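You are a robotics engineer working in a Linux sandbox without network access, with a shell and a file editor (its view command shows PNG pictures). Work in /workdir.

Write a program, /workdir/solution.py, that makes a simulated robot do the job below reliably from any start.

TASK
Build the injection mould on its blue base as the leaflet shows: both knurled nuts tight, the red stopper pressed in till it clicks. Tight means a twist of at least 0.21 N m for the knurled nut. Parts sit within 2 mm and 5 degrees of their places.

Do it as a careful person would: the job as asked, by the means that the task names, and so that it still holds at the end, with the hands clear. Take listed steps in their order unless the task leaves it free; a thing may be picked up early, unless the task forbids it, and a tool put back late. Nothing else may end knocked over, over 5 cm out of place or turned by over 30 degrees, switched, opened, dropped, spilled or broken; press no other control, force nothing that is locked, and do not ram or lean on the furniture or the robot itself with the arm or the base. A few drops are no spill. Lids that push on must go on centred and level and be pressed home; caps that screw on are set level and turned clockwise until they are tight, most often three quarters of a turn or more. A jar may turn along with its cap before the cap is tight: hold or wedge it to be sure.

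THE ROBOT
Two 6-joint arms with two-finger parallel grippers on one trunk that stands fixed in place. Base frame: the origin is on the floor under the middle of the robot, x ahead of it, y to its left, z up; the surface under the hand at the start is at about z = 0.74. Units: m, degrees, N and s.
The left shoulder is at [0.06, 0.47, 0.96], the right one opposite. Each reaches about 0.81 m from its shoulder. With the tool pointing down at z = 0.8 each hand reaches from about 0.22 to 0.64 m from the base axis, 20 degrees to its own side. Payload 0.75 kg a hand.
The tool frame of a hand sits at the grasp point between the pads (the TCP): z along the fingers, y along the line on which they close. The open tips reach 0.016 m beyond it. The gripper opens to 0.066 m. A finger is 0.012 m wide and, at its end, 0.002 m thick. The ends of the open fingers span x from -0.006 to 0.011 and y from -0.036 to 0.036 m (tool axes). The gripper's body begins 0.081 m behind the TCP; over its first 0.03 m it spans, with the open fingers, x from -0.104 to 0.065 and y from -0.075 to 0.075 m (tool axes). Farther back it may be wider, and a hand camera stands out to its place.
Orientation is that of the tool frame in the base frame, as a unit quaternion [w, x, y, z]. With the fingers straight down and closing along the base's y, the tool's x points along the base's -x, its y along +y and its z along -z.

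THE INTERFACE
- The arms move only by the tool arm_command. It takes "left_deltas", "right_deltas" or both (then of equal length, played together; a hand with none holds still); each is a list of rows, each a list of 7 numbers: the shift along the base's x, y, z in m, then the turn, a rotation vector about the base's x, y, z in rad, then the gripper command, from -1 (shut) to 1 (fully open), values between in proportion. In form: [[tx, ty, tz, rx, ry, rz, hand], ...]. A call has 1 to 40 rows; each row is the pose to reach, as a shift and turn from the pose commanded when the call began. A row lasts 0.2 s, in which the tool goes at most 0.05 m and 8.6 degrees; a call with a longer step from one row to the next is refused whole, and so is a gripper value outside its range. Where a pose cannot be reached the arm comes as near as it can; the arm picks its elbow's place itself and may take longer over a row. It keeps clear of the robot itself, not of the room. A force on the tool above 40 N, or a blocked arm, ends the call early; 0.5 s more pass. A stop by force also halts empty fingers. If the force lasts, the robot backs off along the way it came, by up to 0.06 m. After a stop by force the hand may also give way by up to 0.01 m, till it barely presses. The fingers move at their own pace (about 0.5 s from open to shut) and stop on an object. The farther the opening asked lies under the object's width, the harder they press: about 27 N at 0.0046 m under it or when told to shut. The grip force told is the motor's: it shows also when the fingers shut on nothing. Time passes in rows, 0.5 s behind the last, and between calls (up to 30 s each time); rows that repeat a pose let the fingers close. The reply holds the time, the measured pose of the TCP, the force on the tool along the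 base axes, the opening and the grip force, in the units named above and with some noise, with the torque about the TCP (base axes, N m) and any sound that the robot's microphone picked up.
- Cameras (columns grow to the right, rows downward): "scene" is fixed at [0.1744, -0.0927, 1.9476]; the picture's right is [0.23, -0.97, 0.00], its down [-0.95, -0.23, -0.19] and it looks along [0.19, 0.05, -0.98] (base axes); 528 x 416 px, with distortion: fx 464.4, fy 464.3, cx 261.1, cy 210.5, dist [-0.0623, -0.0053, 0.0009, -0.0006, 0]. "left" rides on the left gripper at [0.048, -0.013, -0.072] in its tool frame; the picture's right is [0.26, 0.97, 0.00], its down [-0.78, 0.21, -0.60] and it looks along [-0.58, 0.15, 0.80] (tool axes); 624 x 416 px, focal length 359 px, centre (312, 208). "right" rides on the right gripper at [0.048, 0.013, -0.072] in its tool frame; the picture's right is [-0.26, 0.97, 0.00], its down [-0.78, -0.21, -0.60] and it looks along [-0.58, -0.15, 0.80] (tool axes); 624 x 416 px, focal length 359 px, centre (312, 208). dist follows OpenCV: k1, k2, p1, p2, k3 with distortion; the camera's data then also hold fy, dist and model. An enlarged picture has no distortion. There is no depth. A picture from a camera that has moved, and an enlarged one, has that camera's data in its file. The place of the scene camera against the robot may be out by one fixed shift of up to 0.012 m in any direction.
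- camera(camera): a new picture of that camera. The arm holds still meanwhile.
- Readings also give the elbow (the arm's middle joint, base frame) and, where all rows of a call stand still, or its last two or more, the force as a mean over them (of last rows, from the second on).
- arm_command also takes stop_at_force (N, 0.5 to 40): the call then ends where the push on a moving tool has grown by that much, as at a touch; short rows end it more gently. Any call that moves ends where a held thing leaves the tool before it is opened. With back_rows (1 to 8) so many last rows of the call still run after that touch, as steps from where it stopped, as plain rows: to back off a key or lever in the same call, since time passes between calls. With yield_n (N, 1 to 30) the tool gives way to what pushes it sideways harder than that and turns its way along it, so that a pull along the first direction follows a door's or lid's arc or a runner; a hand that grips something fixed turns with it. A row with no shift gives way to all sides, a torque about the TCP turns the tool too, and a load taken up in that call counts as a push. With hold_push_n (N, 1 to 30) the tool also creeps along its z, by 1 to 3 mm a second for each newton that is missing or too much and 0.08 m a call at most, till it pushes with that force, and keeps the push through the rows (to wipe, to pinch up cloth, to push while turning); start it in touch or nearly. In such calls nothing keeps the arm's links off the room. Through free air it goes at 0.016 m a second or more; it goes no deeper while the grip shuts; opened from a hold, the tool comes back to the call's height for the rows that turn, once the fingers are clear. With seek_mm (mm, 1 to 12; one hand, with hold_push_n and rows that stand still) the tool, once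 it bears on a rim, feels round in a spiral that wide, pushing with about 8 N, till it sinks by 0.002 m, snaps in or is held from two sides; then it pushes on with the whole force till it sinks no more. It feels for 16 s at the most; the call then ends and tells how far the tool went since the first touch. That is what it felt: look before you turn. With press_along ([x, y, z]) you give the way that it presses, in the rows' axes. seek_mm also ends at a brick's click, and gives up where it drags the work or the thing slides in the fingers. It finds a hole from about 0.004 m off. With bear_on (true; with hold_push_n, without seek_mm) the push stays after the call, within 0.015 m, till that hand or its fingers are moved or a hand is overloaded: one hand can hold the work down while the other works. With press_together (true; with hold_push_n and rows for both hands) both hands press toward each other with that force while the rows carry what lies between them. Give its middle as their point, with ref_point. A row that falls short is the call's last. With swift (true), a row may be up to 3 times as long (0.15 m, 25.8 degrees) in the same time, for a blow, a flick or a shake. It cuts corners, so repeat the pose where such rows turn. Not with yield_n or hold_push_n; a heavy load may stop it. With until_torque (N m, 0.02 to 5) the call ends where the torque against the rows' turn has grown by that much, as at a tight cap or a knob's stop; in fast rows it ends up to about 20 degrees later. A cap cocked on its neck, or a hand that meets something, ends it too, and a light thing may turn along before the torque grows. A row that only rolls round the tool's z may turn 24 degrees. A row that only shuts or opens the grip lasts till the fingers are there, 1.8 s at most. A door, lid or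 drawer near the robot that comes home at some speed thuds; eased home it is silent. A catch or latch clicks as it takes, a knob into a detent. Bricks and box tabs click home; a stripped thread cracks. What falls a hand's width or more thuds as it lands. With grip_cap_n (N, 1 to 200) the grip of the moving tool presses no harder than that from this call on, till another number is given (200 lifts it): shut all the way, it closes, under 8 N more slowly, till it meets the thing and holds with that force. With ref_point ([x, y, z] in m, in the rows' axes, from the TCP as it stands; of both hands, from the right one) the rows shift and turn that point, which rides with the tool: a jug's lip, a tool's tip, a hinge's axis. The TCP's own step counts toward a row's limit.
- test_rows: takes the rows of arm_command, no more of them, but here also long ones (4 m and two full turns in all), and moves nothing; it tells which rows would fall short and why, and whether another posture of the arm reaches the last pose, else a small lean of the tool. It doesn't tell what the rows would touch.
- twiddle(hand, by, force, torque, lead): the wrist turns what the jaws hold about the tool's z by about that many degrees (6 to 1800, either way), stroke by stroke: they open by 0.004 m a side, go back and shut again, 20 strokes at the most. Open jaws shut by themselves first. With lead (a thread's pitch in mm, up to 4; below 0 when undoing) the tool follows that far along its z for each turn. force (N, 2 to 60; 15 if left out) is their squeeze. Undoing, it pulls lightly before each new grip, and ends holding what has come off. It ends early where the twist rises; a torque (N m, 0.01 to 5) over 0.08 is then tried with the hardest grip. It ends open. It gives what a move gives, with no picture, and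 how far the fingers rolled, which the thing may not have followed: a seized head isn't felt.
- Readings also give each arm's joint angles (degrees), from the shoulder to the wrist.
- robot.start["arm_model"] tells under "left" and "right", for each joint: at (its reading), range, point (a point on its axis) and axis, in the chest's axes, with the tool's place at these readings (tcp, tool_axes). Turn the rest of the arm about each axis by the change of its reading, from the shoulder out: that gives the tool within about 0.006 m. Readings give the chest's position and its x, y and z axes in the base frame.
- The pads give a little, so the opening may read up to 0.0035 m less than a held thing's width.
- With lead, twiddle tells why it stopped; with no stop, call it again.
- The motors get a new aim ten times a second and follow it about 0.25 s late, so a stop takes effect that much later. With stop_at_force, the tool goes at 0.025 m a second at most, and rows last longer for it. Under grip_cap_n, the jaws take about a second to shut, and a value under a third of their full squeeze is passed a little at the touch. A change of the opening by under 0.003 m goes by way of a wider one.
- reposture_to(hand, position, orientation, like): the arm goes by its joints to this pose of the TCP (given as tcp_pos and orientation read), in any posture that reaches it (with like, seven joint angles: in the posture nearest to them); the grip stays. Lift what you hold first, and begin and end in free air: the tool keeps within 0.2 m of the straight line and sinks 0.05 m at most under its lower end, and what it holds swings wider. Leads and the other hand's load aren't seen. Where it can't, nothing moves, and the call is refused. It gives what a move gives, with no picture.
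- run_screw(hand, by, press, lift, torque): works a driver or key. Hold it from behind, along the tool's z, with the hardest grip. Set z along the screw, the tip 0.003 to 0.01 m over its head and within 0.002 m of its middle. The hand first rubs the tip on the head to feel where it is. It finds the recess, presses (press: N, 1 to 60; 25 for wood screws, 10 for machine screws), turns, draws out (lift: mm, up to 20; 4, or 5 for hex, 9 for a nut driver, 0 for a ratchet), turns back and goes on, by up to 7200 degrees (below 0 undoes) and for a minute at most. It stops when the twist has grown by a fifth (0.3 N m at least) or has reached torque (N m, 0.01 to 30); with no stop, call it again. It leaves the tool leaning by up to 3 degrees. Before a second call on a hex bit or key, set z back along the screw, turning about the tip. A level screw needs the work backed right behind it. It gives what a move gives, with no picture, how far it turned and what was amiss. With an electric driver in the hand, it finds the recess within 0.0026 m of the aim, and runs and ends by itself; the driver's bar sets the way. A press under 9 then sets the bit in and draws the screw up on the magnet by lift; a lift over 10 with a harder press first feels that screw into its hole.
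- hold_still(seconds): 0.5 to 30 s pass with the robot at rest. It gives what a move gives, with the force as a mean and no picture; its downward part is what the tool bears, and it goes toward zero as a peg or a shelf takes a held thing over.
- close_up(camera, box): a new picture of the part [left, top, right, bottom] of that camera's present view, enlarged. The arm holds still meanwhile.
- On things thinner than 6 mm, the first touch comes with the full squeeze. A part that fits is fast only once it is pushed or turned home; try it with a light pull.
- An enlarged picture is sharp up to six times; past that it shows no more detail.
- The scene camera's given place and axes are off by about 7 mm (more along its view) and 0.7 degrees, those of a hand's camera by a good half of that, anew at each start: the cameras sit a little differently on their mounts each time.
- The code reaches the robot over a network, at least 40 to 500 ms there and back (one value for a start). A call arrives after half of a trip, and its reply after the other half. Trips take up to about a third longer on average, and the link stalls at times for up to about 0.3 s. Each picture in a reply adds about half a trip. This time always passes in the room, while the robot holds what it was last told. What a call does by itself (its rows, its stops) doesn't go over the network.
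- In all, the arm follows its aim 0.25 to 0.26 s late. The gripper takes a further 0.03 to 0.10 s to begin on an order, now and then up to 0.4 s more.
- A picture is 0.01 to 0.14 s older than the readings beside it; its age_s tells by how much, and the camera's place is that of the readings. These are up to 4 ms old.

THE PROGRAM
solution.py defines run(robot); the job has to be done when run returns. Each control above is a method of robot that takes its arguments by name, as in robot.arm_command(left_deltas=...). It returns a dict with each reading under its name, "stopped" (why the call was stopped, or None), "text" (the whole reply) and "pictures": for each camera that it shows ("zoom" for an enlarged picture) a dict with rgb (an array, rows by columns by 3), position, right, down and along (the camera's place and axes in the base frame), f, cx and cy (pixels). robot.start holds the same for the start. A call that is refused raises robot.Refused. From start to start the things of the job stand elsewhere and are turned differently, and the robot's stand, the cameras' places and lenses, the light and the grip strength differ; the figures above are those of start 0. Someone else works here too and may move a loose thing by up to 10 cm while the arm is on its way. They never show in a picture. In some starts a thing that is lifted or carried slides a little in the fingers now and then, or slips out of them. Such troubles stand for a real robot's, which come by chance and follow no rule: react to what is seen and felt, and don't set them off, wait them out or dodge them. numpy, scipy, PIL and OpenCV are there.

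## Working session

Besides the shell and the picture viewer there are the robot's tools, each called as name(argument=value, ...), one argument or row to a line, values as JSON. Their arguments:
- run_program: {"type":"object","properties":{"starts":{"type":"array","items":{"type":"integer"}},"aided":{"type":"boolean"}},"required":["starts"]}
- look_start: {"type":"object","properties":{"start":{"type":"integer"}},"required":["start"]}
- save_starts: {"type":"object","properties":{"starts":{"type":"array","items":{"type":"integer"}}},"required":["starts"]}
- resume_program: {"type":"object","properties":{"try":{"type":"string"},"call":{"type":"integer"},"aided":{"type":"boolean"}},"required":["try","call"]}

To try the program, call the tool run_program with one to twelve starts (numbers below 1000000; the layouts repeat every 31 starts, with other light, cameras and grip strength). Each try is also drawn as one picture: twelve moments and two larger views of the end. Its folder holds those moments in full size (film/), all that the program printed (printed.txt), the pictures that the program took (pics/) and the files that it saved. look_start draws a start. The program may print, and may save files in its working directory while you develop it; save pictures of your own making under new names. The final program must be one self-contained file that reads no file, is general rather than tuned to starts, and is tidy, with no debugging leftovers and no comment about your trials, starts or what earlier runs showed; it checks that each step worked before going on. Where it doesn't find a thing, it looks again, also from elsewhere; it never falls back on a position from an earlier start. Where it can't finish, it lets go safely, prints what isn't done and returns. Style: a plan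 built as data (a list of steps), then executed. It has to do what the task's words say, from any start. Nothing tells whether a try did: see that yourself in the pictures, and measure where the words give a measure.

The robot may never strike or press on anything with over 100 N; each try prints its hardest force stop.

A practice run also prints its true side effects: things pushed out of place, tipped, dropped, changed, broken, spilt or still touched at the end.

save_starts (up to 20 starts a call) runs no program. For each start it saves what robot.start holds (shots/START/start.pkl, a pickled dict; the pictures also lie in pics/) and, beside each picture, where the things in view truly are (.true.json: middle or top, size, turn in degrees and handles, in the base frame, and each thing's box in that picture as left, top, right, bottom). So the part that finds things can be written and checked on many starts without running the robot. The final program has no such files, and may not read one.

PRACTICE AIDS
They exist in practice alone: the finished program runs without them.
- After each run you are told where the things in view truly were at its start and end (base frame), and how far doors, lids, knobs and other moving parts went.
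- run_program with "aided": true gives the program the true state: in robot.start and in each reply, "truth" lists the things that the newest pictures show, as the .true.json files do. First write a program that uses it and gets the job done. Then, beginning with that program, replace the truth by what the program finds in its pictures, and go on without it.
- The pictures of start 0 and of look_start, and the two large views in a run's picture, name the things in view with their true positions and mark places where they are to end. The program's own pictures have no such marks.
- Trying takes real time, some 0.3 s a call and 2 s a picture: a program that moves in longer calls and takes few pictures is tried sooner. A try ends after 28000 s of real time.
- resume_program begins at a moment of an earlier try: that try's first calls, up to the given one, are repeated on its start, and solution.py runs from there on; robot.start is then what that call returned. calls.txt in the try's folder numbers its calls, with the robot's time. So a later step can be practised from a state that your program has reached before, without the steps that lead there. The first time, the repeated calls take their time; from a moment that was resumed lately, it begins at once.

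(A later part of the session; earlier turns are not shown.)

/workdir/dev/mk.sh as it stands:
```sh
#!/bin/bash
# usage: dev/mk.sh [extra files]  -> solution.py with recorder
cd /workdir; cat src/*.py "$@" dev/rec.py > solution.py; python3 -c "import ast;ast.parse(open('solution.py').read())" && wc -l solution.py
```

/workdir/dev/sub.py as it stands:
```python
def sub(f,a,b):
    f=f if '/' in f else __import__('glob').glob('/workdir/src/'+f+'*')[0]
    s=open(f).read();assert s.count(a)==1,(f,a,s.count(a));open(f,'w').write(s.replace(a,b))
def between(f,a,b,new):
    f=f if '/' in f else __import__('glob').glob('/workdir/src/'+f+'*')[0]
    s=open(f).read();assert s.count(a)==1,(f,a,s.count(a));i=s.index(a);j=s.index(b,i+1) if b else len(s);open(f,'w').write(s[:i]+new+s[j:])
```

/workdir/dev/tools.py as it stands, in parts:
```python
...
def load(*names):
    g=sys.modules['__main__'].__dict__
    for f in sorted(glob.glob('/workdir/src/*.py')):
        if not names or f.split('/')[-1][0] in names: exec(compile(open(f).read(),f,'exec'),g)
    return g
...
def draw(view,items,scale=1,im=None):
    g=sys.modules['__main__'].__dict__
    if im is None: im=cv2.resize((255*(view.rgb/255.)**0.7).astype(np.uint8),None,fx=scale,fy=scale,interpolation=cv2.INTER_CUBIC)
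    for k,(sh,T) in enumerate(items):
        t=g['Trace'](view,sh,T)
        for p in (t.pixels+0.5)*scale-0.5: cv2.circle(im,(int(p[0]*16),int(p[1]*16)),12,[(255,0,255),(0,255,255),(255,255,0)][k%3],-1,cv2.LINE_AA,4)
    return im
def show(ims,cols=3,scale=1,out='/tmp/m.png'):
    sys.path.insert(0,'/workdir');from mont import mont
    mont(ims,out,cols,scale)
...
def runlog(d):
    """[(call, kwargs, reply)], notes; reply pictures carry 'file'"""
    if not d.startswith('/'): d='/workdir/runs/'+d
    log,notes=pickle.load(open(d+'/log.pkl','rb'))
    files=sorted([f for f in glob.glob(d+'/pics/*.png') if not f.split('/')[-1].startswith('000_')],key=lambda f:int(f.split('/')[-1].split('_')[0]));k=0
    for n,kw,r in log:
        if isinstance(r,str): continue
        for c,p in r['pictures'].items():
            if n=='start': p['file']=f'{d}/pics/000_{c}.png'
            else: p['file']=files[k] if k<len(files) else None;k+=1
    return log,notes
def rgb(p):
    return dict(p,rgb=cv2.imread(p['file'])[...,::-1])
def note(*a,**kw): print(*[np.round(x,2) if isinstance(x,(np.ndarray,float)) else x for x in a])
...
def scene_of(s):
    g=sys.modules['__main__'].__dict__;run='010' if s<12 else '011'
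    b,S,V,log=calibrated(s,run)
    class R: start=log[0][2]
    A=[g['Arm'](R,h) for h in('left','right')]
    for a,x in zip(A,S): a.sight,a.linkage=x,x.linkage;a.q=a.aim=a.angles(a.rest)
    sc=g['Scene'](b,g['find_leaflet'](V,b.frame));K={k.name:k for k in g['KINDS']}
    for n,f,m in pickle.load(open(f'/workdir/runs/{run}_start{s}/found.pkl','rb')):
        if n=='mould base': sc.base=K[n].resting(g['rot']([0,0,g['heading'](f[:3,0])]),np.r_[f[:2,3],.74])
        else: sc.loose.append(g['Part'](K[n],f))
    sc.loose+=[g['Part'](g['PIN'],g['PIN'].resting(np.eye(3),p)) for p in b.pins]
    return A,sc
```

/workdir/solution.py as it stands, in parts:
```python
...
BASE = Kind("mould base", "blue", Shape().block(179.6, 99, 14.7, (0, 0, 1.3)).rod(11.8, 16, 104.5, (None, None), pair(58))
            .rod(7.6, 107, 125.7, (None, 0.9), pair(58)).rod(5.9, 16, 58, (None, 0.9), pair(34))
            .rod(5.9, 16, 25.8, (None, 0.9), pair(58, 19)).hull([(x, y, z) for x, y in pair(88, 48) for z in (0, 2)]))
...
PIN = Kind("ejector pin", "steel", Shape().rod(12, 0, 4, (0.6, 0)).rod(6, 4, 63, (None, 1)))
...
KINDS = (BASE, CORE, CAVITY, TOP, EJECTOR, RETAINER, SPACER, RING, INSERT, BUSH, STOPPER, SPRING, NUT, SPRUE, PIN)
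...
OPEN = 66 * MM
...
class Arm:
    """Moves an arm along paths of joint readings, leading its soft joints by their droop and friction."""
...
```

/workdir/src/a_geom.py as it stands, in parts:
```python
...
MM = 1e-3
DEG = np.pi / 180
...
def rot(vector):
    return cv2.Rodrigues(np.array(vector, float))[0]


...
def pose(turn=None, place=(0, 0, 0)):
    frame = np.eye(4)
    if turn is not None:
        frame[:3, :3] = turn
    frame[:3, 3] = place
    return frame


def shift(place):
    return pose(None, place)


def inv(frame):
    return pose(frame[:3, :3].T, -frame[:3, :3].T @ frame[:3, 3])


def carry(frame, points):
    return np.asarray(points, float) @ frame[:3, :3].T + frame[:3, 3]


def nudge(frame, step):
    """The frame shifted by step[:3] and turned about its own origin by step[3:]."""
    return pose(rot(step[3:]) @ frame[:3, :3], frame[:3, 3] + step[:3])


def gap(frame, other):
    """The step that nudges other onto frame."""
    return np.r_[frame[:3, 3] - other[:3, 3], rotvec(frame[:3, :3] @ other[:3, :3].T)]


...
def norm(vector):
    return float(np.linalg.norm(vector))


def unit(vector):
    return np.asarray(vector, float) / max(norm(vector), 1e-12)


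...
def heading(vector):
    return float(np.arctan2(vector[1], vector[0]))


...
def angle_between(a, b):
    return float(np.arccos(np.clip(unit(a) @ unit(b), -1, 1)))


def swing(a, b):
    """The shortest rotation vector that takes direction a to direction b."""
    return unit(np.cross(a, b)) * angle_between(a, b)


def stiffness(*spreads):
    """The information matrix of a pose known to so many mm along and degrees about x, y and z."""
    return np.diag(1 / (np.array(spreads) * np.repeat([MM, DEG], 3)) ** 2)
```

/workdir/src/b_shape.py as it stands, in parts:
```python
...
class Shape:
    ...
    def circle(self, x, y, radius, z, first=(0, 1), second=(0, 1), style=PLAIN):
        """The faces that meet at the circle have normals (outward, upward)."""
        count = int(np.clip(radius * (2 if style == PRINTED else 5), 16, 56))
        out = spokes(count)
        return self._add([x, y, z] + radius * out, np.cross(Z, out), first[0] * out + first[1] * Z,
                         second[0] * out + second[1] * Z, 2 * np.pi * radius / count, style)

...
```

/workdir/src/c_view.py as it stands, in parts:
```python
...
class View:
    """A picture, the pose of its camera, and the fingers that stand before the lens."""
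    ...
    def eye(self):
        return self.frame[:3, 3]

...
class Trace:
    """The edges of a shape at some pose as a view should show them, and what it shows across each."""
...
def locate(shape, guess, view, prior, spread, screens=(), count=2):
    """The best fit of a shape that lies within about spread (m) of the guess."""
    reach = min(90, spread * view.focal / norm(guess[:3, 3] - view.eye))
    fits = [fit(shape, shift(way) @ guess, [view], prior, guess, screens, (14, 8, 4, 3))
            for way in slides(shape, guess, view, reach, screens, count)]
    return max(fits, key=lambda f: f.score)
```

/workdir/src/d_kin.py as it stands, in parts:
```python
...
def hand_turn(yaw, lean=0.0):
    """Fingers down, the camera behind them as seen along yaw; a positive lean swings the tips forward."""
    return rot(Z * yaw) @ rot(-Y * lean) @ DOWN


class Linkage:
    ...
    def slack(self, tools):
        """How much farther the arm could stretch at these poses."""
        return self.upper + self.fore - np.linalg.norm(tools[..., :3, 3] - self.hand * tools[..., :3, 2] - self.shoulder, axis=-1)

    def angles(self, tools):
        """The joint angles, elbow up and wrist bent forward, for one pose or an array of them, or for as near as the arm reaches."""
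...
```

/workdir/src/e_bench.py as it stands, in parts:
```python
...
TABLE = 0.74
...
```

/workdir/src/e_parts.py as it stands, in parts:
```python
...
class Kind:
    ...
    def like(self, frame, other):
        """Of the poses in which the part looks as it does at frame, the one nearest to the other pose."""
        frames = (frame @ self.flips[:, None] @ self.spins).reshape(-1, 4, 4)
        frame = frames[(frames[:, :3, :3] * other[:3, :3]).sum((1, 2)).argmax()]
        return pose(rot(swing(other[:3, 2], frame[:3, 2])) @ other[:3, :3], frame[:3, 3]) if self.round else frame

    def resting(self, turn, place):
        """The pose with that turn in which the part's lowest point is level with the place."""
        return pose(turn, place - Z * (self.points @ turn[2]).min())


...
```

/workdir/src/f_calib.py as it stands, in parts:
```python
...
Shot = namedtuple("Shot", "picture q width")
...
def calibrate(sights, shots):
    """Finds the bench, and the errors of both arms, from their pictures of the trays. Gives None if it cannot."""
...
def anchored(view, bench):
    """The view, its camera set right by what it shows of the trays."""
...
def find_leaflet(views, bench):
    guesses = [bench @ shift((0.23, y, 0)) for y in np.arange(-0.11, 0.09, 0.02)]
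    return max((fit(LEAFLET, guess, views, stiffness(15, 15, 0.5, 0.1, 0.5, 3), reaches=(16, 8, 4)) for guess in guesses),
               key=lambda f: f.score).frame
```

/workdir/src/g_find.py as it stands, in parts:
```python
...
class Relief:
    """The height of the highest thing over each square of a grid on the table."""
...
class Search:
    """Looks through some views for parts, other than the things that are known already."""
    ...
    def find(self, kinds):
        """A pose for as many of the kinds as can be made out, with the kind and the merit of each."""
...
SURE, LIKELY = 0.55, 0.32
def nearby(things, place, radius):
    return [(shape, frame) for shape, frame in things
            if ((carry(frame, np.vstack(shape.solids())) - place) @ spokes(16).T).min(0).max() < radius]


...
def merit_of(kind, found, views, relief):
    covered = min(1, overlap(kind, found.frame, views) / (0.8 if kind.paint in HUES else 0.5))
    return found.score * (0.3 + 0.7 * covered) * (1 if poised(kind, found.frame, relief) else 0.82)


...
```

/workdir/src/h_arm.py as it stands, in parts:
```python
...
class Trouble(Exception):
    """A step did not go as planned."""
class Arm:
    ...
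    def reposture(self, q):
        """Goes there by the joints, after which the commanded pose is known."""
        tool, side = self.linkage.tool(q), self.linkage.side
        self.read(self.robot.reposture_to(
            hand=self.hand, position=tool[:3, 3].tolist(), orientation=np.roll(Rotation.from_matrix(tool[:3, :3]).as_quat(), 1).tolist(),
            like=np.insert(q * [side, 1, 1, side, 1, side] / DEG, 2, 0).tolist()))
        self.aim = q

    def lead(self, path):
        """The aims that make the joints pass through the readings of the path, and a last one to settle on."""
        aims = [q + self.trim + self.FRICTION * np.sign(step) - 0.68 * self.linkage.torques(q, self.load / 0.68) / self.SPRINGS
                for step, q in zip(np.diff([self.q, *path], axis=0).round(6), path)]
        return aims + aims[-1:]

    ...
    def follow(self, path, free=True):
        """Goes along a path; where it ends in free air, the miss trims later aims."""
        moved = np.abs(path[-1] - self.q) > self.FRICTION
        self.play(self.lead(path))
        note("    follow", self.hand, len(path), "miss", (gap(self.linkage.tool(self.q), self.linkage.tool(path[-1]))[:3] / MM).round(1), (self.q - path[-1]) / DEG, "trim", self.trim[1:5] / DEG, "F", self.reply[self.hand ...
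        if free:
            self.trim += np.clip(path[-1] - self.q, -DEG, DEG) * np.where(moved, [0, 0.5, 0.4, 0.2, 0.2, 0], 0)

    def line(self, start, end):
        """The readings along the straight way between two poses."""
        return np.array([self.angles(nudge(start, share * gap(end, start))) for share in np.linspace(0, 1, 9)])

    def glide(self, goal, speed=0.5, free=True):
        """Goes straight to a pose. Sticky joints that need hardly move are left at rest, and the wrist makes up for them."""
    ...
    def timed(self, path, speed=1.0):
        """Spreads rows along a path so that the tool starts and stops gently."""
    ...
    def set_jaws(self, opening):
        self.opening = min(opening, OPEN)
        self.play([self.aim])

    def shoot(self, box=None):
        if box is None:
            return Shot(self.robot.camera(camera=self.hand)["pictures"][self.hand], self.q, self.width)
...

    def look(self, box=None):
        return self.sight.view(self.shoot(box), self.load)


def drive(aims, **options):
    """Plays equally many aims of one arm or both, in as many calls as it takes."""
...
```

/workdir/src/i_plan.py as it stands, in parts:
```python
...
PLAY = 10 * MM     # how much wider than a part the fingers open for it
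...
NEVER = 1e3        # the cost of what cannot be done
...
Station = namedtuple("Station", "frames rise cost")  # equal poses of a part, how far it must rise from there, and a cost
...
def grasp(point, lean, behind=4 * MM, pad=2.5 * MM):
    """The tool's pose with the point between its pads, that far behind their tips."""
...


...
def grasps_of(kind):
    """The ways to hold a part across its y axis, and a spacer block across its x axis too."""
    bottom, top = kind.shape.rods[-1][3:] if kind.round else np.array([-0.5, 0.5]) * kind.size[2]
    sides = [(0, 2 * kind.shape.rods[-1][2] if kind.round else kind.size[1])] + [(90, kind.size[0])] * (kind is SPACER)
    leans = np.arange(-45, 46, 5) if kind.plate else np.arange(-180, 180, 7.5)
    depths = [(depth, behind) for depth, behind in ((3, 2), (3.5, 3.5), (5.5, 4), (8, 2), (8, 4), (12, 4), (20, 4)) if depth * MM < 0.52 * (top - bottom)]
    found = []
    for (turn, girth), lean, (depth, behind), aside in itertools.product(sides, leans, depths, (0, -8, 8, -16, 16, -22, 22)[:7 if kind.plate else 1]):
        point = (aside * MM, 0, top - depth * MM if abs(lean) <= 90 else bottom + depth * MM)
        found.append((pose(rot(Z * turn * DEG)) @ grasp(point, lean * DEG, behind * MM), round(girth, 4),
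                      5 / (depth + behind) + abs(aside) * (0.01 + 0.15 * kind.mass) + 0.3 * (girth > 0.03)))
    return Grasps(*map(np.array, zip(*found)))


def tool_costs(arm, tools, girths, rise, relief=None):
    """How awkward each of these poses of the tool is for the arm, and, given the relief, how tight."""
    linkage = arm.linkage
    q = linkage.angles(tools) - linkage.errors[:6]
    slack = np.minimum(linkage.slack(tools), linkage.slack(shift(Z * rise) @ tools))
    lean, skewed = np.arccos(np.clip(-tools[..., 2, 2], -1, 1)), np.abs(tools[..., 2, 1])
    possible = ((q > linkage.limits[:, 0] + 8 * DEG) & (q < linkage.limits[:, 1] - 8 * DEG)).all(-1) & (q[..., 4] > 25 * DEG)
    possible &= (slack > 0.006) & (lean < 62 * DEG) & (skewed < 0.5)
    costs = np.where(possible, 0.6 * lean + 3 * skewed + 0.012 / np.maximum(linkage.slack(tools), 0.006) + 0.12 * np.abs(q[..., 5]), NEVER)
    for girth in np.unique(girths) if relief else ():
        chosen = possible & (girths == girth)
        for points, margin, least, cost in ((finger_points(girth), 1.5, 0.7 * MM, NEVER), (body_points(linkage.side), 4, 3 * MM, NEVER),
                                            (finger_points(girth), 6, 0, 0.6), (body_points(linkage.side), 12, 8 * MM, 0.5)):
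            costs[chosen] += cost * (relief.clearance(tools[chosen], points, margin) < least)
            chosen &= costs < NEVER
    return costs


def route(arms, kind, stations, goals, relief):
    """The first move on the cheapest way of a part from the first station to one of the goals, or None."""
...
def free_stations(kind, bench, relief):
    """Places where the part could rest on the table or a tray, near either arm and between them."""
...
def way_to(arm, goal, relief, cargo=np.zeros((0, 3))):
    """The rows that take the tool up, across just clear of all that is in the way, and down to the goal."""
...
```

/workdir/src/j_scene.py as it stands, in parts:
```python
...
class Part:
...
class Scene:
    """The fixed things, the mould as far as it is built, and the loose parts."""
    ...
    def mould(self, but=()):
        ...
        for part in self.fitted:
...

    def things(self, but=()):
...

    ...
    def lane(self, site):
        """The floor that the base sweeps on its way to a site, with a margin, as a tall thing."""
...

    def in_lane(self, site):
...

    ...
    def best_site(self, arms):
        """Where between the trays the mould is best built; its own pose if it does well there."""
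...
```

View /tmp/m.png

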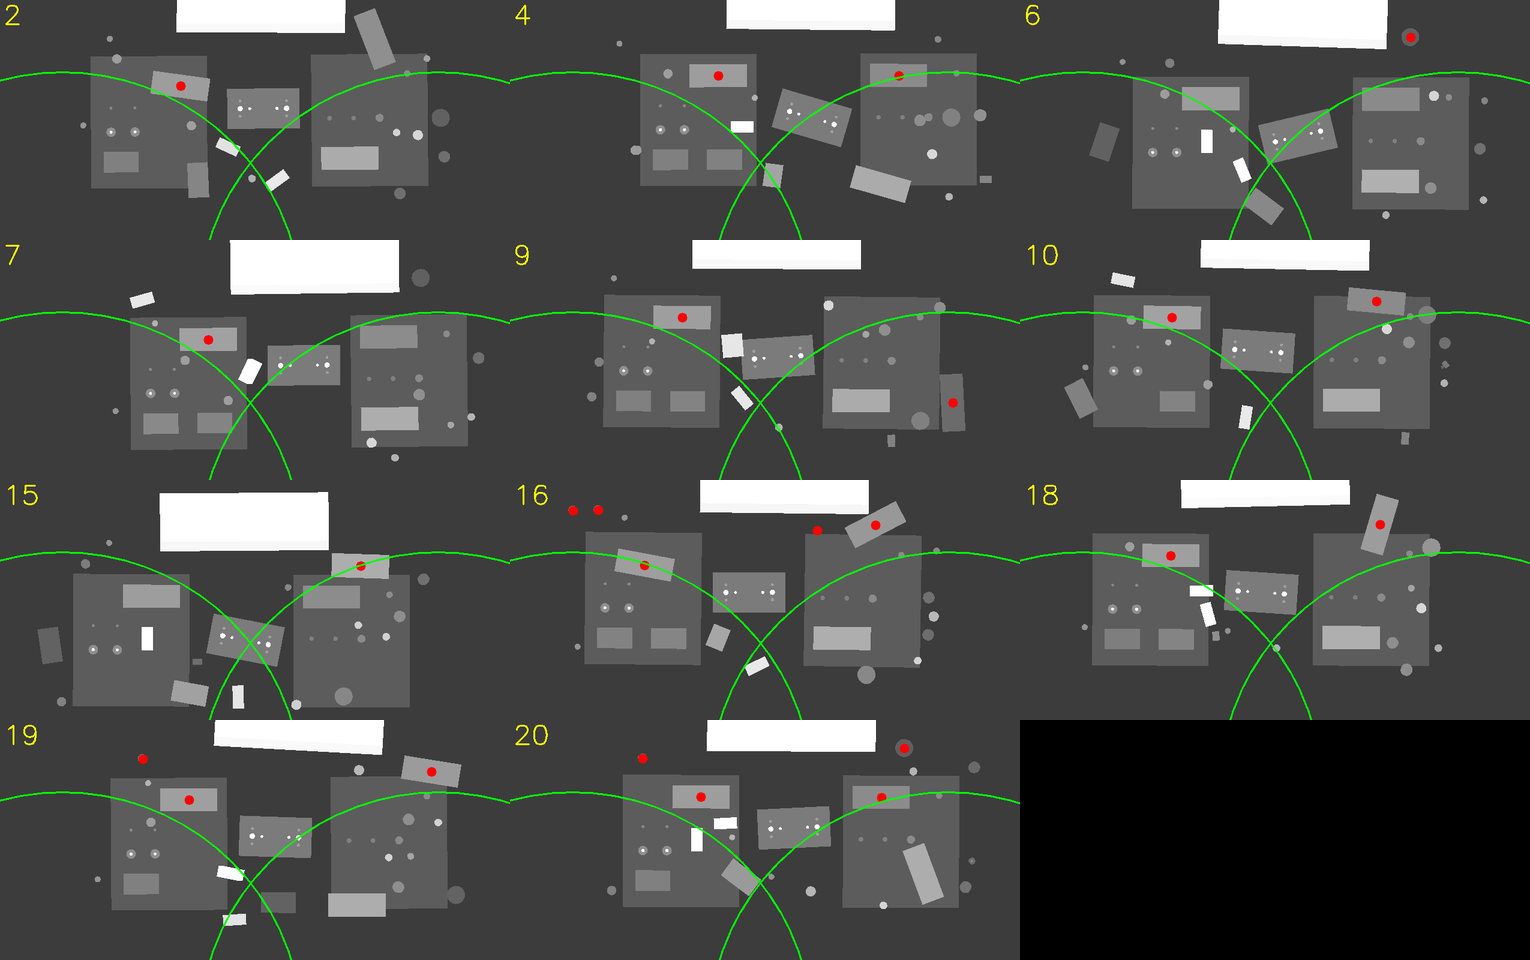

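```bash
cd /workdir
python3 - <<'E'
import sys;sys.path.insert(0,'dev')
from sub import *
sub('i',"""    possible = ((q > linkage.limits[:, 0] + 8 * DEG) & (q < linkage.limits[:, 1] - 8 * DEG)).all(-1) & (q[..., 4] > 25 * DEG)
""","""    spare = np.minimum(q - linkage.limits[:, 0], linkage.limits[:, 1] - q)
    possible = (spare > np.array([8, 1, 8, 70, 8, 10]) * DEG).all(-1) & (q[..., 4] > 14 * DEG)
""")
sub('i',"""    costs = np.where(possible, 0.6 * lean + 3 * skewed + 0.012 / np.maximum(linkage.slack(tools), 0.006) + 0.12 * np.abs(q[..., 5]), NEVER)
""","""    cramped = 0.012 / np.maximum(linkage.slack(tools), 0.006) + 4 * np.maximum(30 * DEG - q[..., 4], 0) + 15 * np.maximum(4 * DEG - spare[..., 1], 0)
    costs = np.where(possible, 0.6 * lean + 3 * skewed + cramped + 0.12 * np.abs(q[..., 5]), NEVER)
""")
sub('i',"np.arange(-45, 46, 5) if kind.plate else np.arange(-180, 180, 7.5)","np.arange(-45, 46, 5) if kind.plate else np.arange(-180, 180, 5)")
E
cat > src/l_hand.py <<'E'


# ---------------------------------------------------------------- looking and handling

# Poses from which an arm surveys the bench: ahead of and inward from its shoulder, height, inward yaw, lean.
SURVEY = ((0.27, 0.02, 1.03, 0, -20), (0.27, 0.20, 1.03, 0, -20), (0.30, 0.34, 1.03, 0, -20), (0.24, 0.40, 1.03, 10, -12),
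          (0.36, 0.42, 1.0, 20, 5), (0.38, 0.27, 0.98, -70, 0), (0.45, 0.22, 1.0, 0, -3), (0.46, 0.0, 1.0, 0, -7),
          (0.42, -0.03, 0.98, 80, -10))


class Fitter:
    """Finds, takes and puts parts with both arms."""

    def __init__(self, robot):
        self.robot, self.arms, self.scene = robot, [Arm(robot, "left"), Arm(robot, "right")], None
        self.held = None  # the part in the hand, its pose in the tool's frame in self.grip
        self.grip = None

    def survey(self, arm, aside=0.0):
        shots, side = [], arm.linkage.side
        for x, y, z, yaw, lean in SURVEY:
            tool = pose(hand_turn(side * (yaw * DEG - 8 * aside), lean * DEG), arm.linkage.shoulder * [1, 1, 0] + [x, side * (y - aside), z])
            arm.follow(arm.timed(arm.line(arm.tool, tool)))
            shots.append(arm.shoot())
        arm.follow(arm.timed(arm.line(arm.tool, arm.rest)))
        return shots

    def take_stock(self):
        for arm in self.arms[::-1]:
            arm.reposture(arm.angles(arm.rest))
        shots = [self.survey(arm) for arm in self.arms]
        bench = calibrate([arm.sight for arm in self.arms], shots)
        if bench is None:
            raise Trouble("the trays were not made out")
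        views = [anchored(arm.sight.view(shot), bench) for arm, own in zip(self.arms, shots) for shot in own]
        scene = self.scene = Scene(bench, find_leaflet(views, bench.frame))
        scene.loose = [Part(PIN, PIN.resting(np.eye(3), place)) for place in bench.pins]
        for kind, frame, merit in Search(views, bench.frame, scene.floors, scene.things()).find([BASE] + [seat.kind for seat in SEATS if seat.kind is not PIN]):
            note("found", kind.name, frame[:3, 3] / MM, "tilt %d" % (angle_between(frame[:3, 2], Z) / DEG), merit)
            if kind is BASE:
                scene.base = level(frame)
            else:
                scene.loose.append(Part(kind, frame))

    def travel(self, arm, goal):
        cargo = carry(self.grip, self.held.kind.points[::3]) if self.held else np.zeros((0, 3))
        arm.follow(way_to(arm, goal, self.scene.relief([self.held]), cargo))
        if self.held and arm.width < self.girth - 5 * MM:
            raise Trouble("the part slipped out")

    def park(self, but=None):
        for arm in self.arms:
            if arm is not but and norm(gap(arm.tool, arm.rest)[:3]) > 0.03:
                q = arm.angles(arm.rest)
                self.travel(arm, arm.sight.tool(np.r_[q[:5], np.clip(arm.q[5], -0.8, 0.8)]))

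    def close_view(self, arm, points, border=0.012):
        """A picture enlarged around the points."""
        whole = arm.sight.view(Shot(self.robot.start["pictures"][arm.hand], arm.q, arm.width), arm.load)
        pixels = whole.pixels(points)
        size = np.ptp(pixels, axis=0) + 2 * border * whole.focal / norm(points.mean(0) - whole.eye)
        share = max(*(size / whole.size), 0.25)
        if share > 0.75:
            return arm.look()
        corner = np.clip((pixels.min(0) + pixels.max(0) - share * whole.size) / 2, 0, (1 - share) * whole.size)
        return arm.look(np.r_[corner, corner + share * whole.size])

    def confirm(self, arm, part):
        """Looks at a loose part from nearby and sets its pose right."""
        kind, scene, view = part.kind, self.scene, arm.look()
        screens = nearby(scene.things([part]), part.frame[:3, 3], 0.15)
        flat = np.abs(part.frame[2, :3]).max() > 0.9995
        found = locate(kind.shape, part.frame, view, stiffness(5, 5, 1, *[0.7 if flat else 4] * 2, 5), 0.008, screens)
        merit, frame = merit_of(kind, found, [view], Relief(scene.floors + screens)), found.frame
        note("  confirm", kind.name, merit, gap(frame, part.frame) / np.repeat([MM, DEG], 3), view=view.frame, items=[(kind.name, frame)])
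        if merit < 0.45:
            others = Search([view], scene.bench.frame, scene.floors, scene.things([part])).find([kind])
            note("  search", [(f[:3, 3], m) for _, f, m in others], view=view.frame, items=[(kind.name, f) for _, f, m in others])
            if others and others[0][2] > merit + 0.05:
                _, frame, merit = others[0]
        if merit < LIKELY:
            raise Trouble(f"the {kind.name} is not where it was")
        part.frame = kind.like(frame, part.frame)

    def pick(self, part, move):
        arm, kind, before = move.arm, part.kind, part.frame
        self.park(arm)
        arm.opening = min(move.girth + PLAY, OPEN)
        up = unit(Z - move.pick[:3, 1] * move.pick[2, 1])
        depth = carry(part.frame, kind.points)[:, 2].max() - carry(move.pick, TIP)[2]
        self.travel(arm, shift(up * (depth + 0.022)) @ move.pick)
        self.confirm(arm, part)
        change = gap(part.frame, before)
        if norm(change[:3]) > 0.008 or norm(change[3:]) > 8 * DEG:
            raise Trouble(f"the {kind.name} has moved")
        tool = part.frame @ inv(before) @ move.pick
        arm.glide(shift(up * (depth + 0.005)) @ tool)
        arm.glide(tool, 0.25, free=False)
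        if gap(arm.tool, tool)[2] > 2 * MM:
            arm.trim[1] += gap(arm.tool, tool)[2] / 0.6
            arm.glide(tool, 0.25, free=False)
        if gap(arm.tool, tool)[2] > 3.5 * MM:
            raise Trouble(f"the fingers did not get down beside the {kind.name}")
        self.grip = between_pads(kind, inv(arm.tool) @ part.frame)
        arm.set_jaws(0)
        note("  gripped", kind.name, arm.width / MM, "of", move.girth / MM, arm.reply[arm.hand + "_grasp_force"])
        if not -4.5 * MM < arm.width - move.girth < 2 * MM:
            raise Trouble(f"the fingers missed the {kind.name}")
        self.held, self.girth, arm.load = part, move.girth, kind.mass

    def check_grip(self, arm):
        """Looks how the part lies in the fingers."""
        kind = self.held.kind
        view, turn = self.close_view(arm, carry(arm.tool @ self.grip, kind.points)), np.kron(np.eye(2), arm.tool[:3, :3])
        found = locate(kind.shape, arm.tool @ self.grip, view, turn @ stiffness(2, 0.5, 1.2, 1.5, 6, 1.5) @ turn.T, 0.005)
        note("  grip", kind.name, found.score, gap(inv(arm.tool) @ found.frame, self.grip) / np.repeat([MM, DEG], 3), view=view.frame, items=[(kind.name, found.frame)])
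        self.grip = inv(arm.tool) @ found.frame

    def release(self, arm):
        self.held.frame = arm.tool @ self.grip
        self.held, arm.load = None, 0.0
        arm.set_jaws(self.girth + PLAY)

    def put_down(self, move, frame):
        arm, part = move.arm, self.held
        self.travel(arm, shift(0.025 * Z) @ move.place)
        self.check_grip(arm)
        frame = part.kind.like(frame, move.place @ self.grip)
        tool = frame @ inv(self.grip)
        arm.glide(shift(0.006 * Z) @ tool)
        arm.glide(shift(-0.002 * Z) @ tool, 0.15, free=False)
        self.release(arm)
        part.frame = frame
        arm.glide(shift(Z * (carry(frame, part.kind.points)[:, 2].max() - carry(tool, TIP)[2] + 0.022)) @ arm.tool)
        self.confirm(arm, part)

    def sight_mould(self, arm, mates=None):
        """Sets the mould's pose right by a new picture, and that of the parts of one kind in it."""
        scene, view = self.scene, arm.look()
        screens = [(self.held.kind.shape, arm.tool @ self.grip)] if self.held else []
        found = locate(scene.mould(), level(scene.base), view, stiffness(6, 6, 2, 0.5, 0.5, 2), 0.008, screens)
        note("  mould", found.score, found.support, gap(found.frame, level(scene.base)) / np.repeat([MM, DEG], 3), view=view.frame, items=[("mould base", found.frame)] + [(p.kind.name, found.frame @ p.frame) for p in scene.fitted])
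        if found.score < 0.3:
            raise Trouble("the mould is not where it was")
        scene.base = found.frame
        return view

    def insert(self, move, seat, short):
        arm, kind, scene = move.arm, seat.kind, self.scene
        over = shift(Z * ((seat.gates[0] + 22 - seat.z) * MM - short)) @ move.place
        if kind.plate:
            aside = scene.base[:3, 1] * np.sign((arm.linkage.shoulder - scene.base[:3, 3]) @ scene.base[:3, 1])
            over = shift(0.065 * aside + Z * (126 - seat.gates[0]) * MM) @ over
        self.travel(arm, over)
        self.check_grip(arm)
        self.sight_mould(arm)
        goal = kind.like(level(scene.base @ seat.frame, None), move.place @ self.grip) @ inv(self.grip)

        def at(height):
            return shift(Z * (height - seat.z) * MM) @ goal

        def off():
            return gap(arm.tool @ self.grip, goal @ self.grip) / np.repeat([MM, DEG], 3) + [0, 0, seat.z, 0, 0, 0]

        if kind.plate:
            arm.glide(at(144))
        floor = seat.z + short / MM - 3 * (short == 0)
        for gate in seat.gates:
            if off()[2] > gate + 8:
                arm.glide(at(gate + 5), 0.4, free=gate == seat.gates[0])
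            for attempt in range(6):
                note("   before gate", gate, off())
                arm.glide(at(max(gate - 7, floor)), 0.08, free=False)
                note("   after gate", gate, off())
                if off()[2] < gate - 2:
                    break
                arm.glide(at(gate + 7), 0.2, free=False)
            else:
                raise Trouble(f"the {kind.name} does not go in")
        if seat.gates[-1] - 7 > floor:
            arm.glide(at(floor), 0.25, free=False)
        note("   down", off())

    def install(self, seat):
        scene, kind = self.scene, seat.kind
        part = min((part for part in scene.loose if part.kind is kind), key=lambda part: norm(gap(part.frame, scene.base)[:3]))
        relief = scene.relief([part])
        stations = [Station(part.frame[None], 0.03, 0)] + seat.stations(level(scene.base))
        goals = range(1, len(stations))
        move = route(self.arms, kind, stations, goals, relief)
        if move is None:
            stations += free_stations(kind, scene.bench.frame, relief)
            move = route(self.arms, kind, stations, goals, relief)
        if move is None:
            raise Trouble(f"the {kind.name} cannot be reached")
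        self.pick(part, move)
        if move.target not in goals:
            self.put_down(move, stations[move.target].frames[0])
            return False
        arm = move.arm
        self.insert(move, seat, stations[move.target].frames[0][2, 3] - stations[1].frames[0][2, 3])
        self.release(arm)
        arm.glide(shift(0.035 * Z) @ arm.tool)
        scene.loose.remove(part)
        part.frame = kind.like(seat.frame, inv(scene.base) @ part.frame)
        scene.fitted.append(part)
        view = self.sight_mould(arm)
        found = locate(kind.shape, scene.base @ part.frame, view, stiffness(1, 1, 4, 3, 3, 2), 0.004, [(scene.mould([part]), scene.base)])
        note("  seated", kind.name, found.score, gap(inv(scene.base) @ found.frame, part.frame) / np.repeat([MM, DEG], 3), view=view.frame, items=[(kind.name, found.frame)])
        return True

    def clear_away(self, part, zone):
        scene = self.scene
        stations = [Station(part.frame[None], 0.03, 0)] + free_stations(part.kind, scene.bench.frame, scene.relief([part], [zone]))
        move = route(self.arms, part.kind, stations, range(1, len(stations)), scene.relief([part]))
        if move:
            self.pick(part, move)
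            self.put_down(move, stations[move.target].frames[0])
        return move is not None

    def draw_base(self):
        scene = self.scene
        site = scene.best_site(self.arms)
        note("site", site[:3, 3] / MM, "from", scene.base[:3, 3] / MM)
        if site is scene.base:
            return True
        if any(self.clear_away(part, scene.lane(site)) for part in scene.in_lane(site)):
            return False
        self.park()
        girth, holds = 0.012, {}
        for arm in self.arms:
            hold = pillar_hold(arm, scene.base, site, scene.relief(), girth)
            arm.opening = girth + PLAY + 0.006
            self.travel(arm, shift(0.03 * Z - 0.03 * (scene.base @ hold)[:3, 2]) @ scene.base @ hold)
            self.sight_mould(arm)
            arm.glide(scene.base @ hold)
            arm.set_jaws(0)
            note("  pillar", arm.width / MM)
            holds[arm] = inv(level(scene.base)) @ arm.tool
        way, start = gap(site, level(scene.base)), level(scene.base)
        count = int(norm(way[:3]) / 0.012) + 4
        shares = (1 - np.cos(np.pi * np.arange(1, count + 1) / count)) / 2
        drive({arm: arm.lead([arm.angles(nudge(start, share * way) @ hold) for share in shares]) for arm, hold in holds.items()})
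        for _ in range(4):
            lags = {arm: gap(site @ hold, arm.tool)[:3] * [1, 1, 0] for arm, hold in holds.items()}
            note("  lags", *[lag / MM for lag in lags.values()], *[arm.reply[arm.hand + "_ft_force"] for arm in holds])
            if max(map(norm, lags.values())) < 0.004:
                break
            drive({arm: [arm.linkage.angles(shift(share * lag) @ arm.linkage.tool(arm.aim)) for share in (0.3, 0.6, 0.9, 0.9)] for arm, lag in lags.items()})
        drive({arm: arm.lead([arm.q] * 2) for arm in holds})
        scene.base = site
        for arm in self.arms:
            arm.set_jaws(girth + PLAY + 0.006)
            arm.glide(shift(0.03 * Z - 0.03 * arm.tool[:3, 2]) @ arm.tool)
        self.sight_mould(arm)
        return True


TIP = np.array([2.5, 0, 16]) * MM


def level(frame, floor=TABLE):
    return pose(rot(Z * heading(frame[:3, 0])), frame[:3, 3] if floor is None else np.r_[frame[:2, 3], floor - BASE.points[:, 2].min()])


def between_pads(kind, frame):
    """A part's pose in the tool's frame once the closing fingers have centred it and set it square."""
    if kind.round:
        turn = swing(frame[:3, 2], frame[:3, 2] * [1, 0, 1])
    else:
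        across = frame[:3, np.abs(frame[1, :3]).argmax()]
        turn = swing(across, Y * across[1])
    return pose(rot(turn) @ frame[:3, :3], frame[:3, 3] * [1, 0, 1])


def pillar_hold(arm, base, site, relief, girth):
    """The tool's pose against the base for drawing it by the pillar on the arm's own side."""
    outward = np.sign(-arm.linkage.side * base[1, 0])
    holds = np.array([shift((0.058 * outward, 0, 0)) @ pose(rot(Z * (heading(-outward * X) + yaw * DEG))) @ grasp(z * Z, lean * DEG, 8 * MM)
                      for yaw in range(-50, 51, 10) for lean in range(25, 61, 5) for z in (-0.01, 0.005, 0.02)])
    costs = tool_costs(arm, base @ holds, np.full(len(holds), girth), 0.03, relief) + tool_costs(arm, site @ holds, girth, 0.03) + 20 * holds[:, 2, 3]
    note("  hold", costs.min(), holds[costs.argmin()][:3, 2:].T.ravel())
    return holds[costs.argmin()]
E
cat > dev/x4.py <<'E'


def run(robot):
    f=Fitter(robot);f.take_stock()
    while not f.draw_base(): pass
    for k,seat in enumerate(SEATS[:15]):
        note('STEP',k,seat.kind.name,seat.x,state=_dump(f))
        while not f.install(seat): pass
    note('STEP',15,state=_dump(f))
E
cat >> dev/rec.py <<'E'
def _dump(f):
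    s=f.scene;P=lambda L:[(p.kind.name,p.frame) for p in L]
    return _pickle.dumps(dict(arms=[(a.linkage.errors,a.sight.mount,a.sight.backdrop[0],a.trim,a.opening,a.aim,a.q,a.width) for a in f.arms],bench=(s.bench.frame,s.bench.trays.hulls,s.bench.trays.rods,s.bench.pins),leaflet=s.fixtures[1][1],base=s.base,fitted=P(s.fitted),loose=P(s.loose)))
E
dev/mk.sh dev/x4.py; cat > /tmp/t.py <<'E'
import sys;sys.path.insert(0,'dev')
from tools import *
load()
for s in (22,14,4,20,16):
    A,sc=scene_of(s);site=sc.best_site(A)
    for a in A:
        h=pillar_hold(a,sc.base,site,sc.relief(),.012)
t=time.time();w=way_to(a,shift(.03*Z)@sc.base@h,sc.relief());print(time.time()-t,np.array([a.sight.tool(q)[:3,3] for q in w]).T.round(3))
E
python3 /tmp/t.py
```

```text
1664 solution.py
  hold 1000.51 [-0.37  0.21 -0.91  0.06 -0.   -0.  ]
  hold 1000.74 [ 0.41  0.49 -0.77 -0.06 -0.   -0.  ]
  hold 1000.55 [-0.27  0.32 -0.91  0.06 -0.   -0.  ]
  hold 1000.46 [ 0.42  0.07 -0.91 -0.06 -0.   -0.  ]
  hold 1000.46 [-0.38 -0.32 -0.87  0.06  0.   -0.  ]
  hold 1000.95 [ 0.56  0.66 -0.5  -0.06 -0.   -0.  ]
  hold 1000.4 [-0.37 -0.21 -0.91  0.06  0.   -0.  ]
  hold 1000.52 [ 0.4   0.14 -0.91 -0.06 -0.   -0.  ]
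  hold 1000.52 [-0.4   0.14 -0.91  0.06 -0.   -0.  ]
  hold 1000.42 [ 0.42 -0.07 -0.91 -0.06  0.   -0.  ]
0.05489778518676758 [[ 0.271  0.292  0.323  0.357  0.39   0.421  0.45   0.477  0.5    0.521  0.538  0.551  0.561  0.568  0.57   0.569  0.564  0.56   0.558  0.557]
 [-0.466 -0.458 -0.444 -0.425 -0.404 -0.381 -0.356 -0.329 -0.3   -0.27  -0.239 -0.208 -0.176 -0.145 -0.114 -0.084 -0.056 -0.041 -0.035 -0.033]
 [ 1.033  1.039  1.045  1.048  1.048  1.045  1.04   1.031  1.019  1.005  0.989  0.97   0.95   0.928  0.904  0.879  0.854  0.84   0.833  0.832]]
```

```bash
cd /workdir && sed -i 's/girth, holds = 0.012, {}/girth, holds = 0.018, {}/; s/girth + PLAY + 0.006/girth + PLAY/' src/l_hand.py && dev/mk.sh dev/x4.py && python3 /tmp/t.py | head -10
cat > dev/v.py <<'E'
"""v.py RUN PIC[:zoom].. : noted pictures with their fitted outlines; zoom>0 crops about the last item"""
import sys;sys.path.insert(0,'dev')
from tools import *
load();K={k.name:k for k in KINDS}
ims=[]
for a in sys.argv[1:]:
    if '_' in a: log,notes=runlog(a.replace('_','_start'));P=[p for c,kw,r in log[1:] if not isinstance(r,str) for p in r['pictures'].values()];continue
    raw=a.endswith('r');a=a.rstrip('r');n,z=(a.split(':')+[0])[:2];n=int(n);z=float(z)
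    N=[kw for c,p,t,kw in notes if p==n and 'view' in kw];v=View(rgb(P[n-1]),N[-1]['view'] if N else np.eye(4));sc=(z or 1)*624/v.size[0]
    items=[(K[k].shape,f) for kw in N for k,f in kw['items']]
    im=draw(v,[],sc)
    for k,(sh,T) in enumerate([] if raw else items):
        for p in (Trace(v,sh,T,[i for j,i in enumerate(items) if j!=k and not(i[0] is sh and norm(i[1][:3,3]-T[:3,3])<.012)]).pixels+.5)*sc-.5: cv2.circle(im,(int(p[0]*16),int(p[1]*16)),10,[(255,0,255),(0,255,255),(255,255,0)][k%3],-1,cv2.LINE_AA,4)
    if z: im=cv2.getRectSubPix(im,(624,416),tuple((v.pixels(items[-1][1][:3,3]) if items else v.centre)*sc))
    im=cv2.resize(im,(624,416));cv2.putText(im,str(n),(3,18),0,.6,(255,255,0),2);ims.append(im)
show(ims,3 if len(ims)!=4 else 2,1 if len(ims)<5 else .85)
E
cat > dev/n.sh <<'E'
#!/bin/bash
# n.sh RUN_START [grep -v pattern]
d=/workdir/runs/${1/_/_start}; cat $d/printed.txt | tail -5; grep -v -E "${2:-follow|found|calibration}" $d/notes.txt | tr -s ' ' | sed 's/\[ /[/g; s/ \]/]/g' | cut -c1-170
E
chmod +x dev/n.sh
```

```text
1664 solution.py
  hold 1000.51 [-0.37  0.21 -0.91  0.06 -0.   -0.  ]
  hold 1000.74 [ 0.41  0.49 -0.77 -0.06 -0.   -0.  ]
  hold 1000.55 [-0.27  0.32 -0.91  0.06 -0.   -0.  ]
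  hold 1000.46 [ 0.42  0.07 -0.91 -0.06 -0.   -0.  ]
  hold 1000.46 [-0.38 -0.32 -0.87  0.06  0.   -0.  ]
  hold 1000.95 [ 0.56  0.66 -0.5  -0.06 -0.   -0.  ]
  hold 1000.4 [-0.37 -0.21 -0.91  0.06  0.   -0.  ]
  hold 1000.52 [ 0.4   0.14 -0.91 -0.06 -0.   -0.  ]
  hold 1000.52 [-0.4   0.14 -0.91  0.06 -0.   -0.  ]
  hold 1000.42 [ 0.42 -0.07 -0.91 -0.06  0.   -0.  ]
```

run_program(
  starts=[22,14],
  aided=true,
)

```text
start 22: the program ran to its end; ended at 283 s after 127 calls; force stops 0; side effects: none; picture: runs/014_start22/film.png
truly, at the start (base frame, m): mould base middle [0.487, -0.028, 0.803], turned -94.0 degrees; ejector plate middle [0.385, 0.185, 0.753], turned -90.0 degrees; retainer plate middle [0.385, 0.32, 0.752], turned -90.0 degrees; core plate middle [0.595, 0.2, 0.756], turned -90.0 degrees; cavity plate middle [0.368, -0.311, 0.758], turned 154.0 degrees; top plate middle [0.595, -0.25, 0.754], turned -90.0 degrees; spacer block middle [0.536, 0.158, 0.769], turned -5.0 degrees; ejector pin middle [0.46, 0.345, 0.779], turned -90.0 degrees; return spring middle [0.688, 0.371, 0.751], turned 109.0 degrees; core insert middle [0.397, 0.421, 0.749], turned 6.0 degrees; guide bush middle [0.363, -0.483, 0.755], turned 76.0 degrees; spacer block middle [0.459, 0.116, 0.769], turned -53.0 degrees; ejector pin middle [0.46, 0.285, 0.779], turned -90.0 degrees; return spring middle [0.496, 0.426, 0.751], turned -84.0 degrees; core insert middle [0.598, 0.314, 0.757], turned -13.0 degrees; guide bush middle [0.321, -0.225, 0.763], turned 170.0 degrees
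truly, at the end (base frame, m): mould base middle [0.341, 0.004, 0.803], turned -88.0 degrees; retainer plate middle [0.385, 0.32, 0.752], turned -90.0 degrees; core plate middle [0.595, 0.2, 0.756], turned -90.0 degrees; cavity plate middle [0.368, -0.311, 0.758], turned 154.0 degrees; top plate middle [0.595, -0.25, 0.754], turned -90.0 degrees; spacer block middle [0.343, -0.053, 0.779], turned -88.0 degrees; ejector pin middle [0.46, 0.345, 0.779], turned -90.0 degrees; return spring middle [0.688, 0.371, 0.751], turned 109.0 degrees; core insert middle [0.397, 0.421, 0.749], turned 6.0 degrees; guide bush middle [0.363, -0.483, 0.755], turned 76.0 degrees; spacer block middle [0.34, 0.062, 0.779], turned -88.0 degrees; ejector pin middle [0.46, 0.285, 0.779], turned -90.0 degrees; return spring middle [0.496, 0.426, 0.751], turned -84.0 degrees; core insert middle [0.598, 0.314, 0.757], turned -13.0 degrees; guide bush middle [0.321, -0.225, 0.763], turned 170.0 degrees; sprue bush middle [0.658, -0.25, 0.756], turned -40.0 degrees
Traceback (most recent call last):
  File "solution.py", line 1657, in run
    try: _run(r)
         ~~~~^^^
  File "solution.py", line 1626, in run
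    while not f.install(seat): pass
              ~~~~~~~~~^^^^^^
  File "solution.py", line 1531, in install
    self.pick(part, move)
    ~~~~~~~~~^^^^^^^^^^^^
  File "solution.py", line 1427, in pick
    self.confirm(arm, part)
    ~~~~~~~~~~~~^^^^^^^^^^^
  File "solution.py", line 1417, in confirm
    raise Trouble(f"the {kind.name} is not where it was")
<run_path>.Trouble: the ejector pin is not where it was

start 14: the program ran to its end; ended at 274 s after 123 calls; force stops 0; side effects: none; picture: runs/014_start14/film.png
truly, at the start (base frame, m): mould base middle [0.507, 0.059, 0.803], turned -93.0 degrees; ejector plate middle [0.393, 0.21, 0.753], turned 160.0 degrees; retainer plate middle [0.419, 0.533, 0.749], turned 68.0 degrees; core plate middle [0.595, 0.3, 0.756], turned -90.0 degrees; cavity plate middle [0.39, -0.15, 0.758], turned -90.0 degrees; top plate middle [0.554, -0.243, 0.754], turned 93.0 degrees; spacer block middle [0.51, 0.21, 0.769], turned 27.0 degrees; ejector pin middle [0.46, 0.445, 0.779], turned -90.0 degrees; return spring middle [0.542, 0.31, 0.759], turned 34.0 degrees; core insert middle [0.677, 0.415, 0.749], turned -38.0 degrees; guide bush middle [0.444, -0.322, 0.763], turned -41.0 degrees; spacer block middle [0.405, 0.133, 0.761], turned -70.0 degrees; ejector pin middle [0.46, 0.385, 0.779], turned -90.0 degrees; return spring middle [0.464, 0.254, 0.759], turned -154.0 degrees; core insert middle [0.674, 0.531, 0.749], turned -55.0 degrees; guide bush middle [0.666, -0.155, 0.755], turned -110.0 degrees
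truly, at the end (base frame, m): mould base middle [0.342, 0.044, 0.803], turned -89.0 degrees; ejector plate middle [0.342, 0.044, 0.763], turned 91.0 degrees; retainer plate middle [0.419, 0.533, 0.749], turned 68.0 degrees; core plate middle [0.595, 0.3, 0.756], turned -90.0 degrees; cavity plate middle [0.39, -0.15, 0.758], turned -90.0 degrees; top plate middle [0.554, -0.243, 0.754], turned 93.0 degrees; spacer block middle [0.343, -0.013, 0.779], turned -89.0 degrees; ejector pin middle [0.46, 0.445, 0.779], turned -90.0 degrees; return spring middle [0.542, 0.31, 0.759], turned 34.0 degrees; core insert middle [0.677, 0.415, 0.749], turned -38.0 degrees; guide bush middle [0.444, -0.322, 0.763], turned -41.0 degrees; spacer block middle [0.34, 0.103, 0.779], turned 91.0 degrees; ejector pin middle [0.46, 0.385, 0.779], turned -90.0 degrees; return spring middle [0.464, 0.254, 0.759], turned -154.0 degrees; core insert middle [0.674, 0.531, 0.749], turned -55.0 degrees; guide bush middle [0.666, -0.155, 0.755], turned -110.0 degrees
Traceback (most recent call last):
  File "solution.py", line 1657, in run
    try: _run(r)
         ~~~~^^^
  File "solution.py", line 1626, in run
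    while not f.install(seat): pass
              ~~~~~~~~~^^^^^^
  File "solution.py", line 1531, in install
    self.pick(part, move)
    ~~~~~~~~~^^^^^^^^^^^^
  File "solution.py", line 1430, in pick
    raise Trouble(f"the {kind.name} has moved")
<run_path>.Trouble: the ejector pin has moved
```

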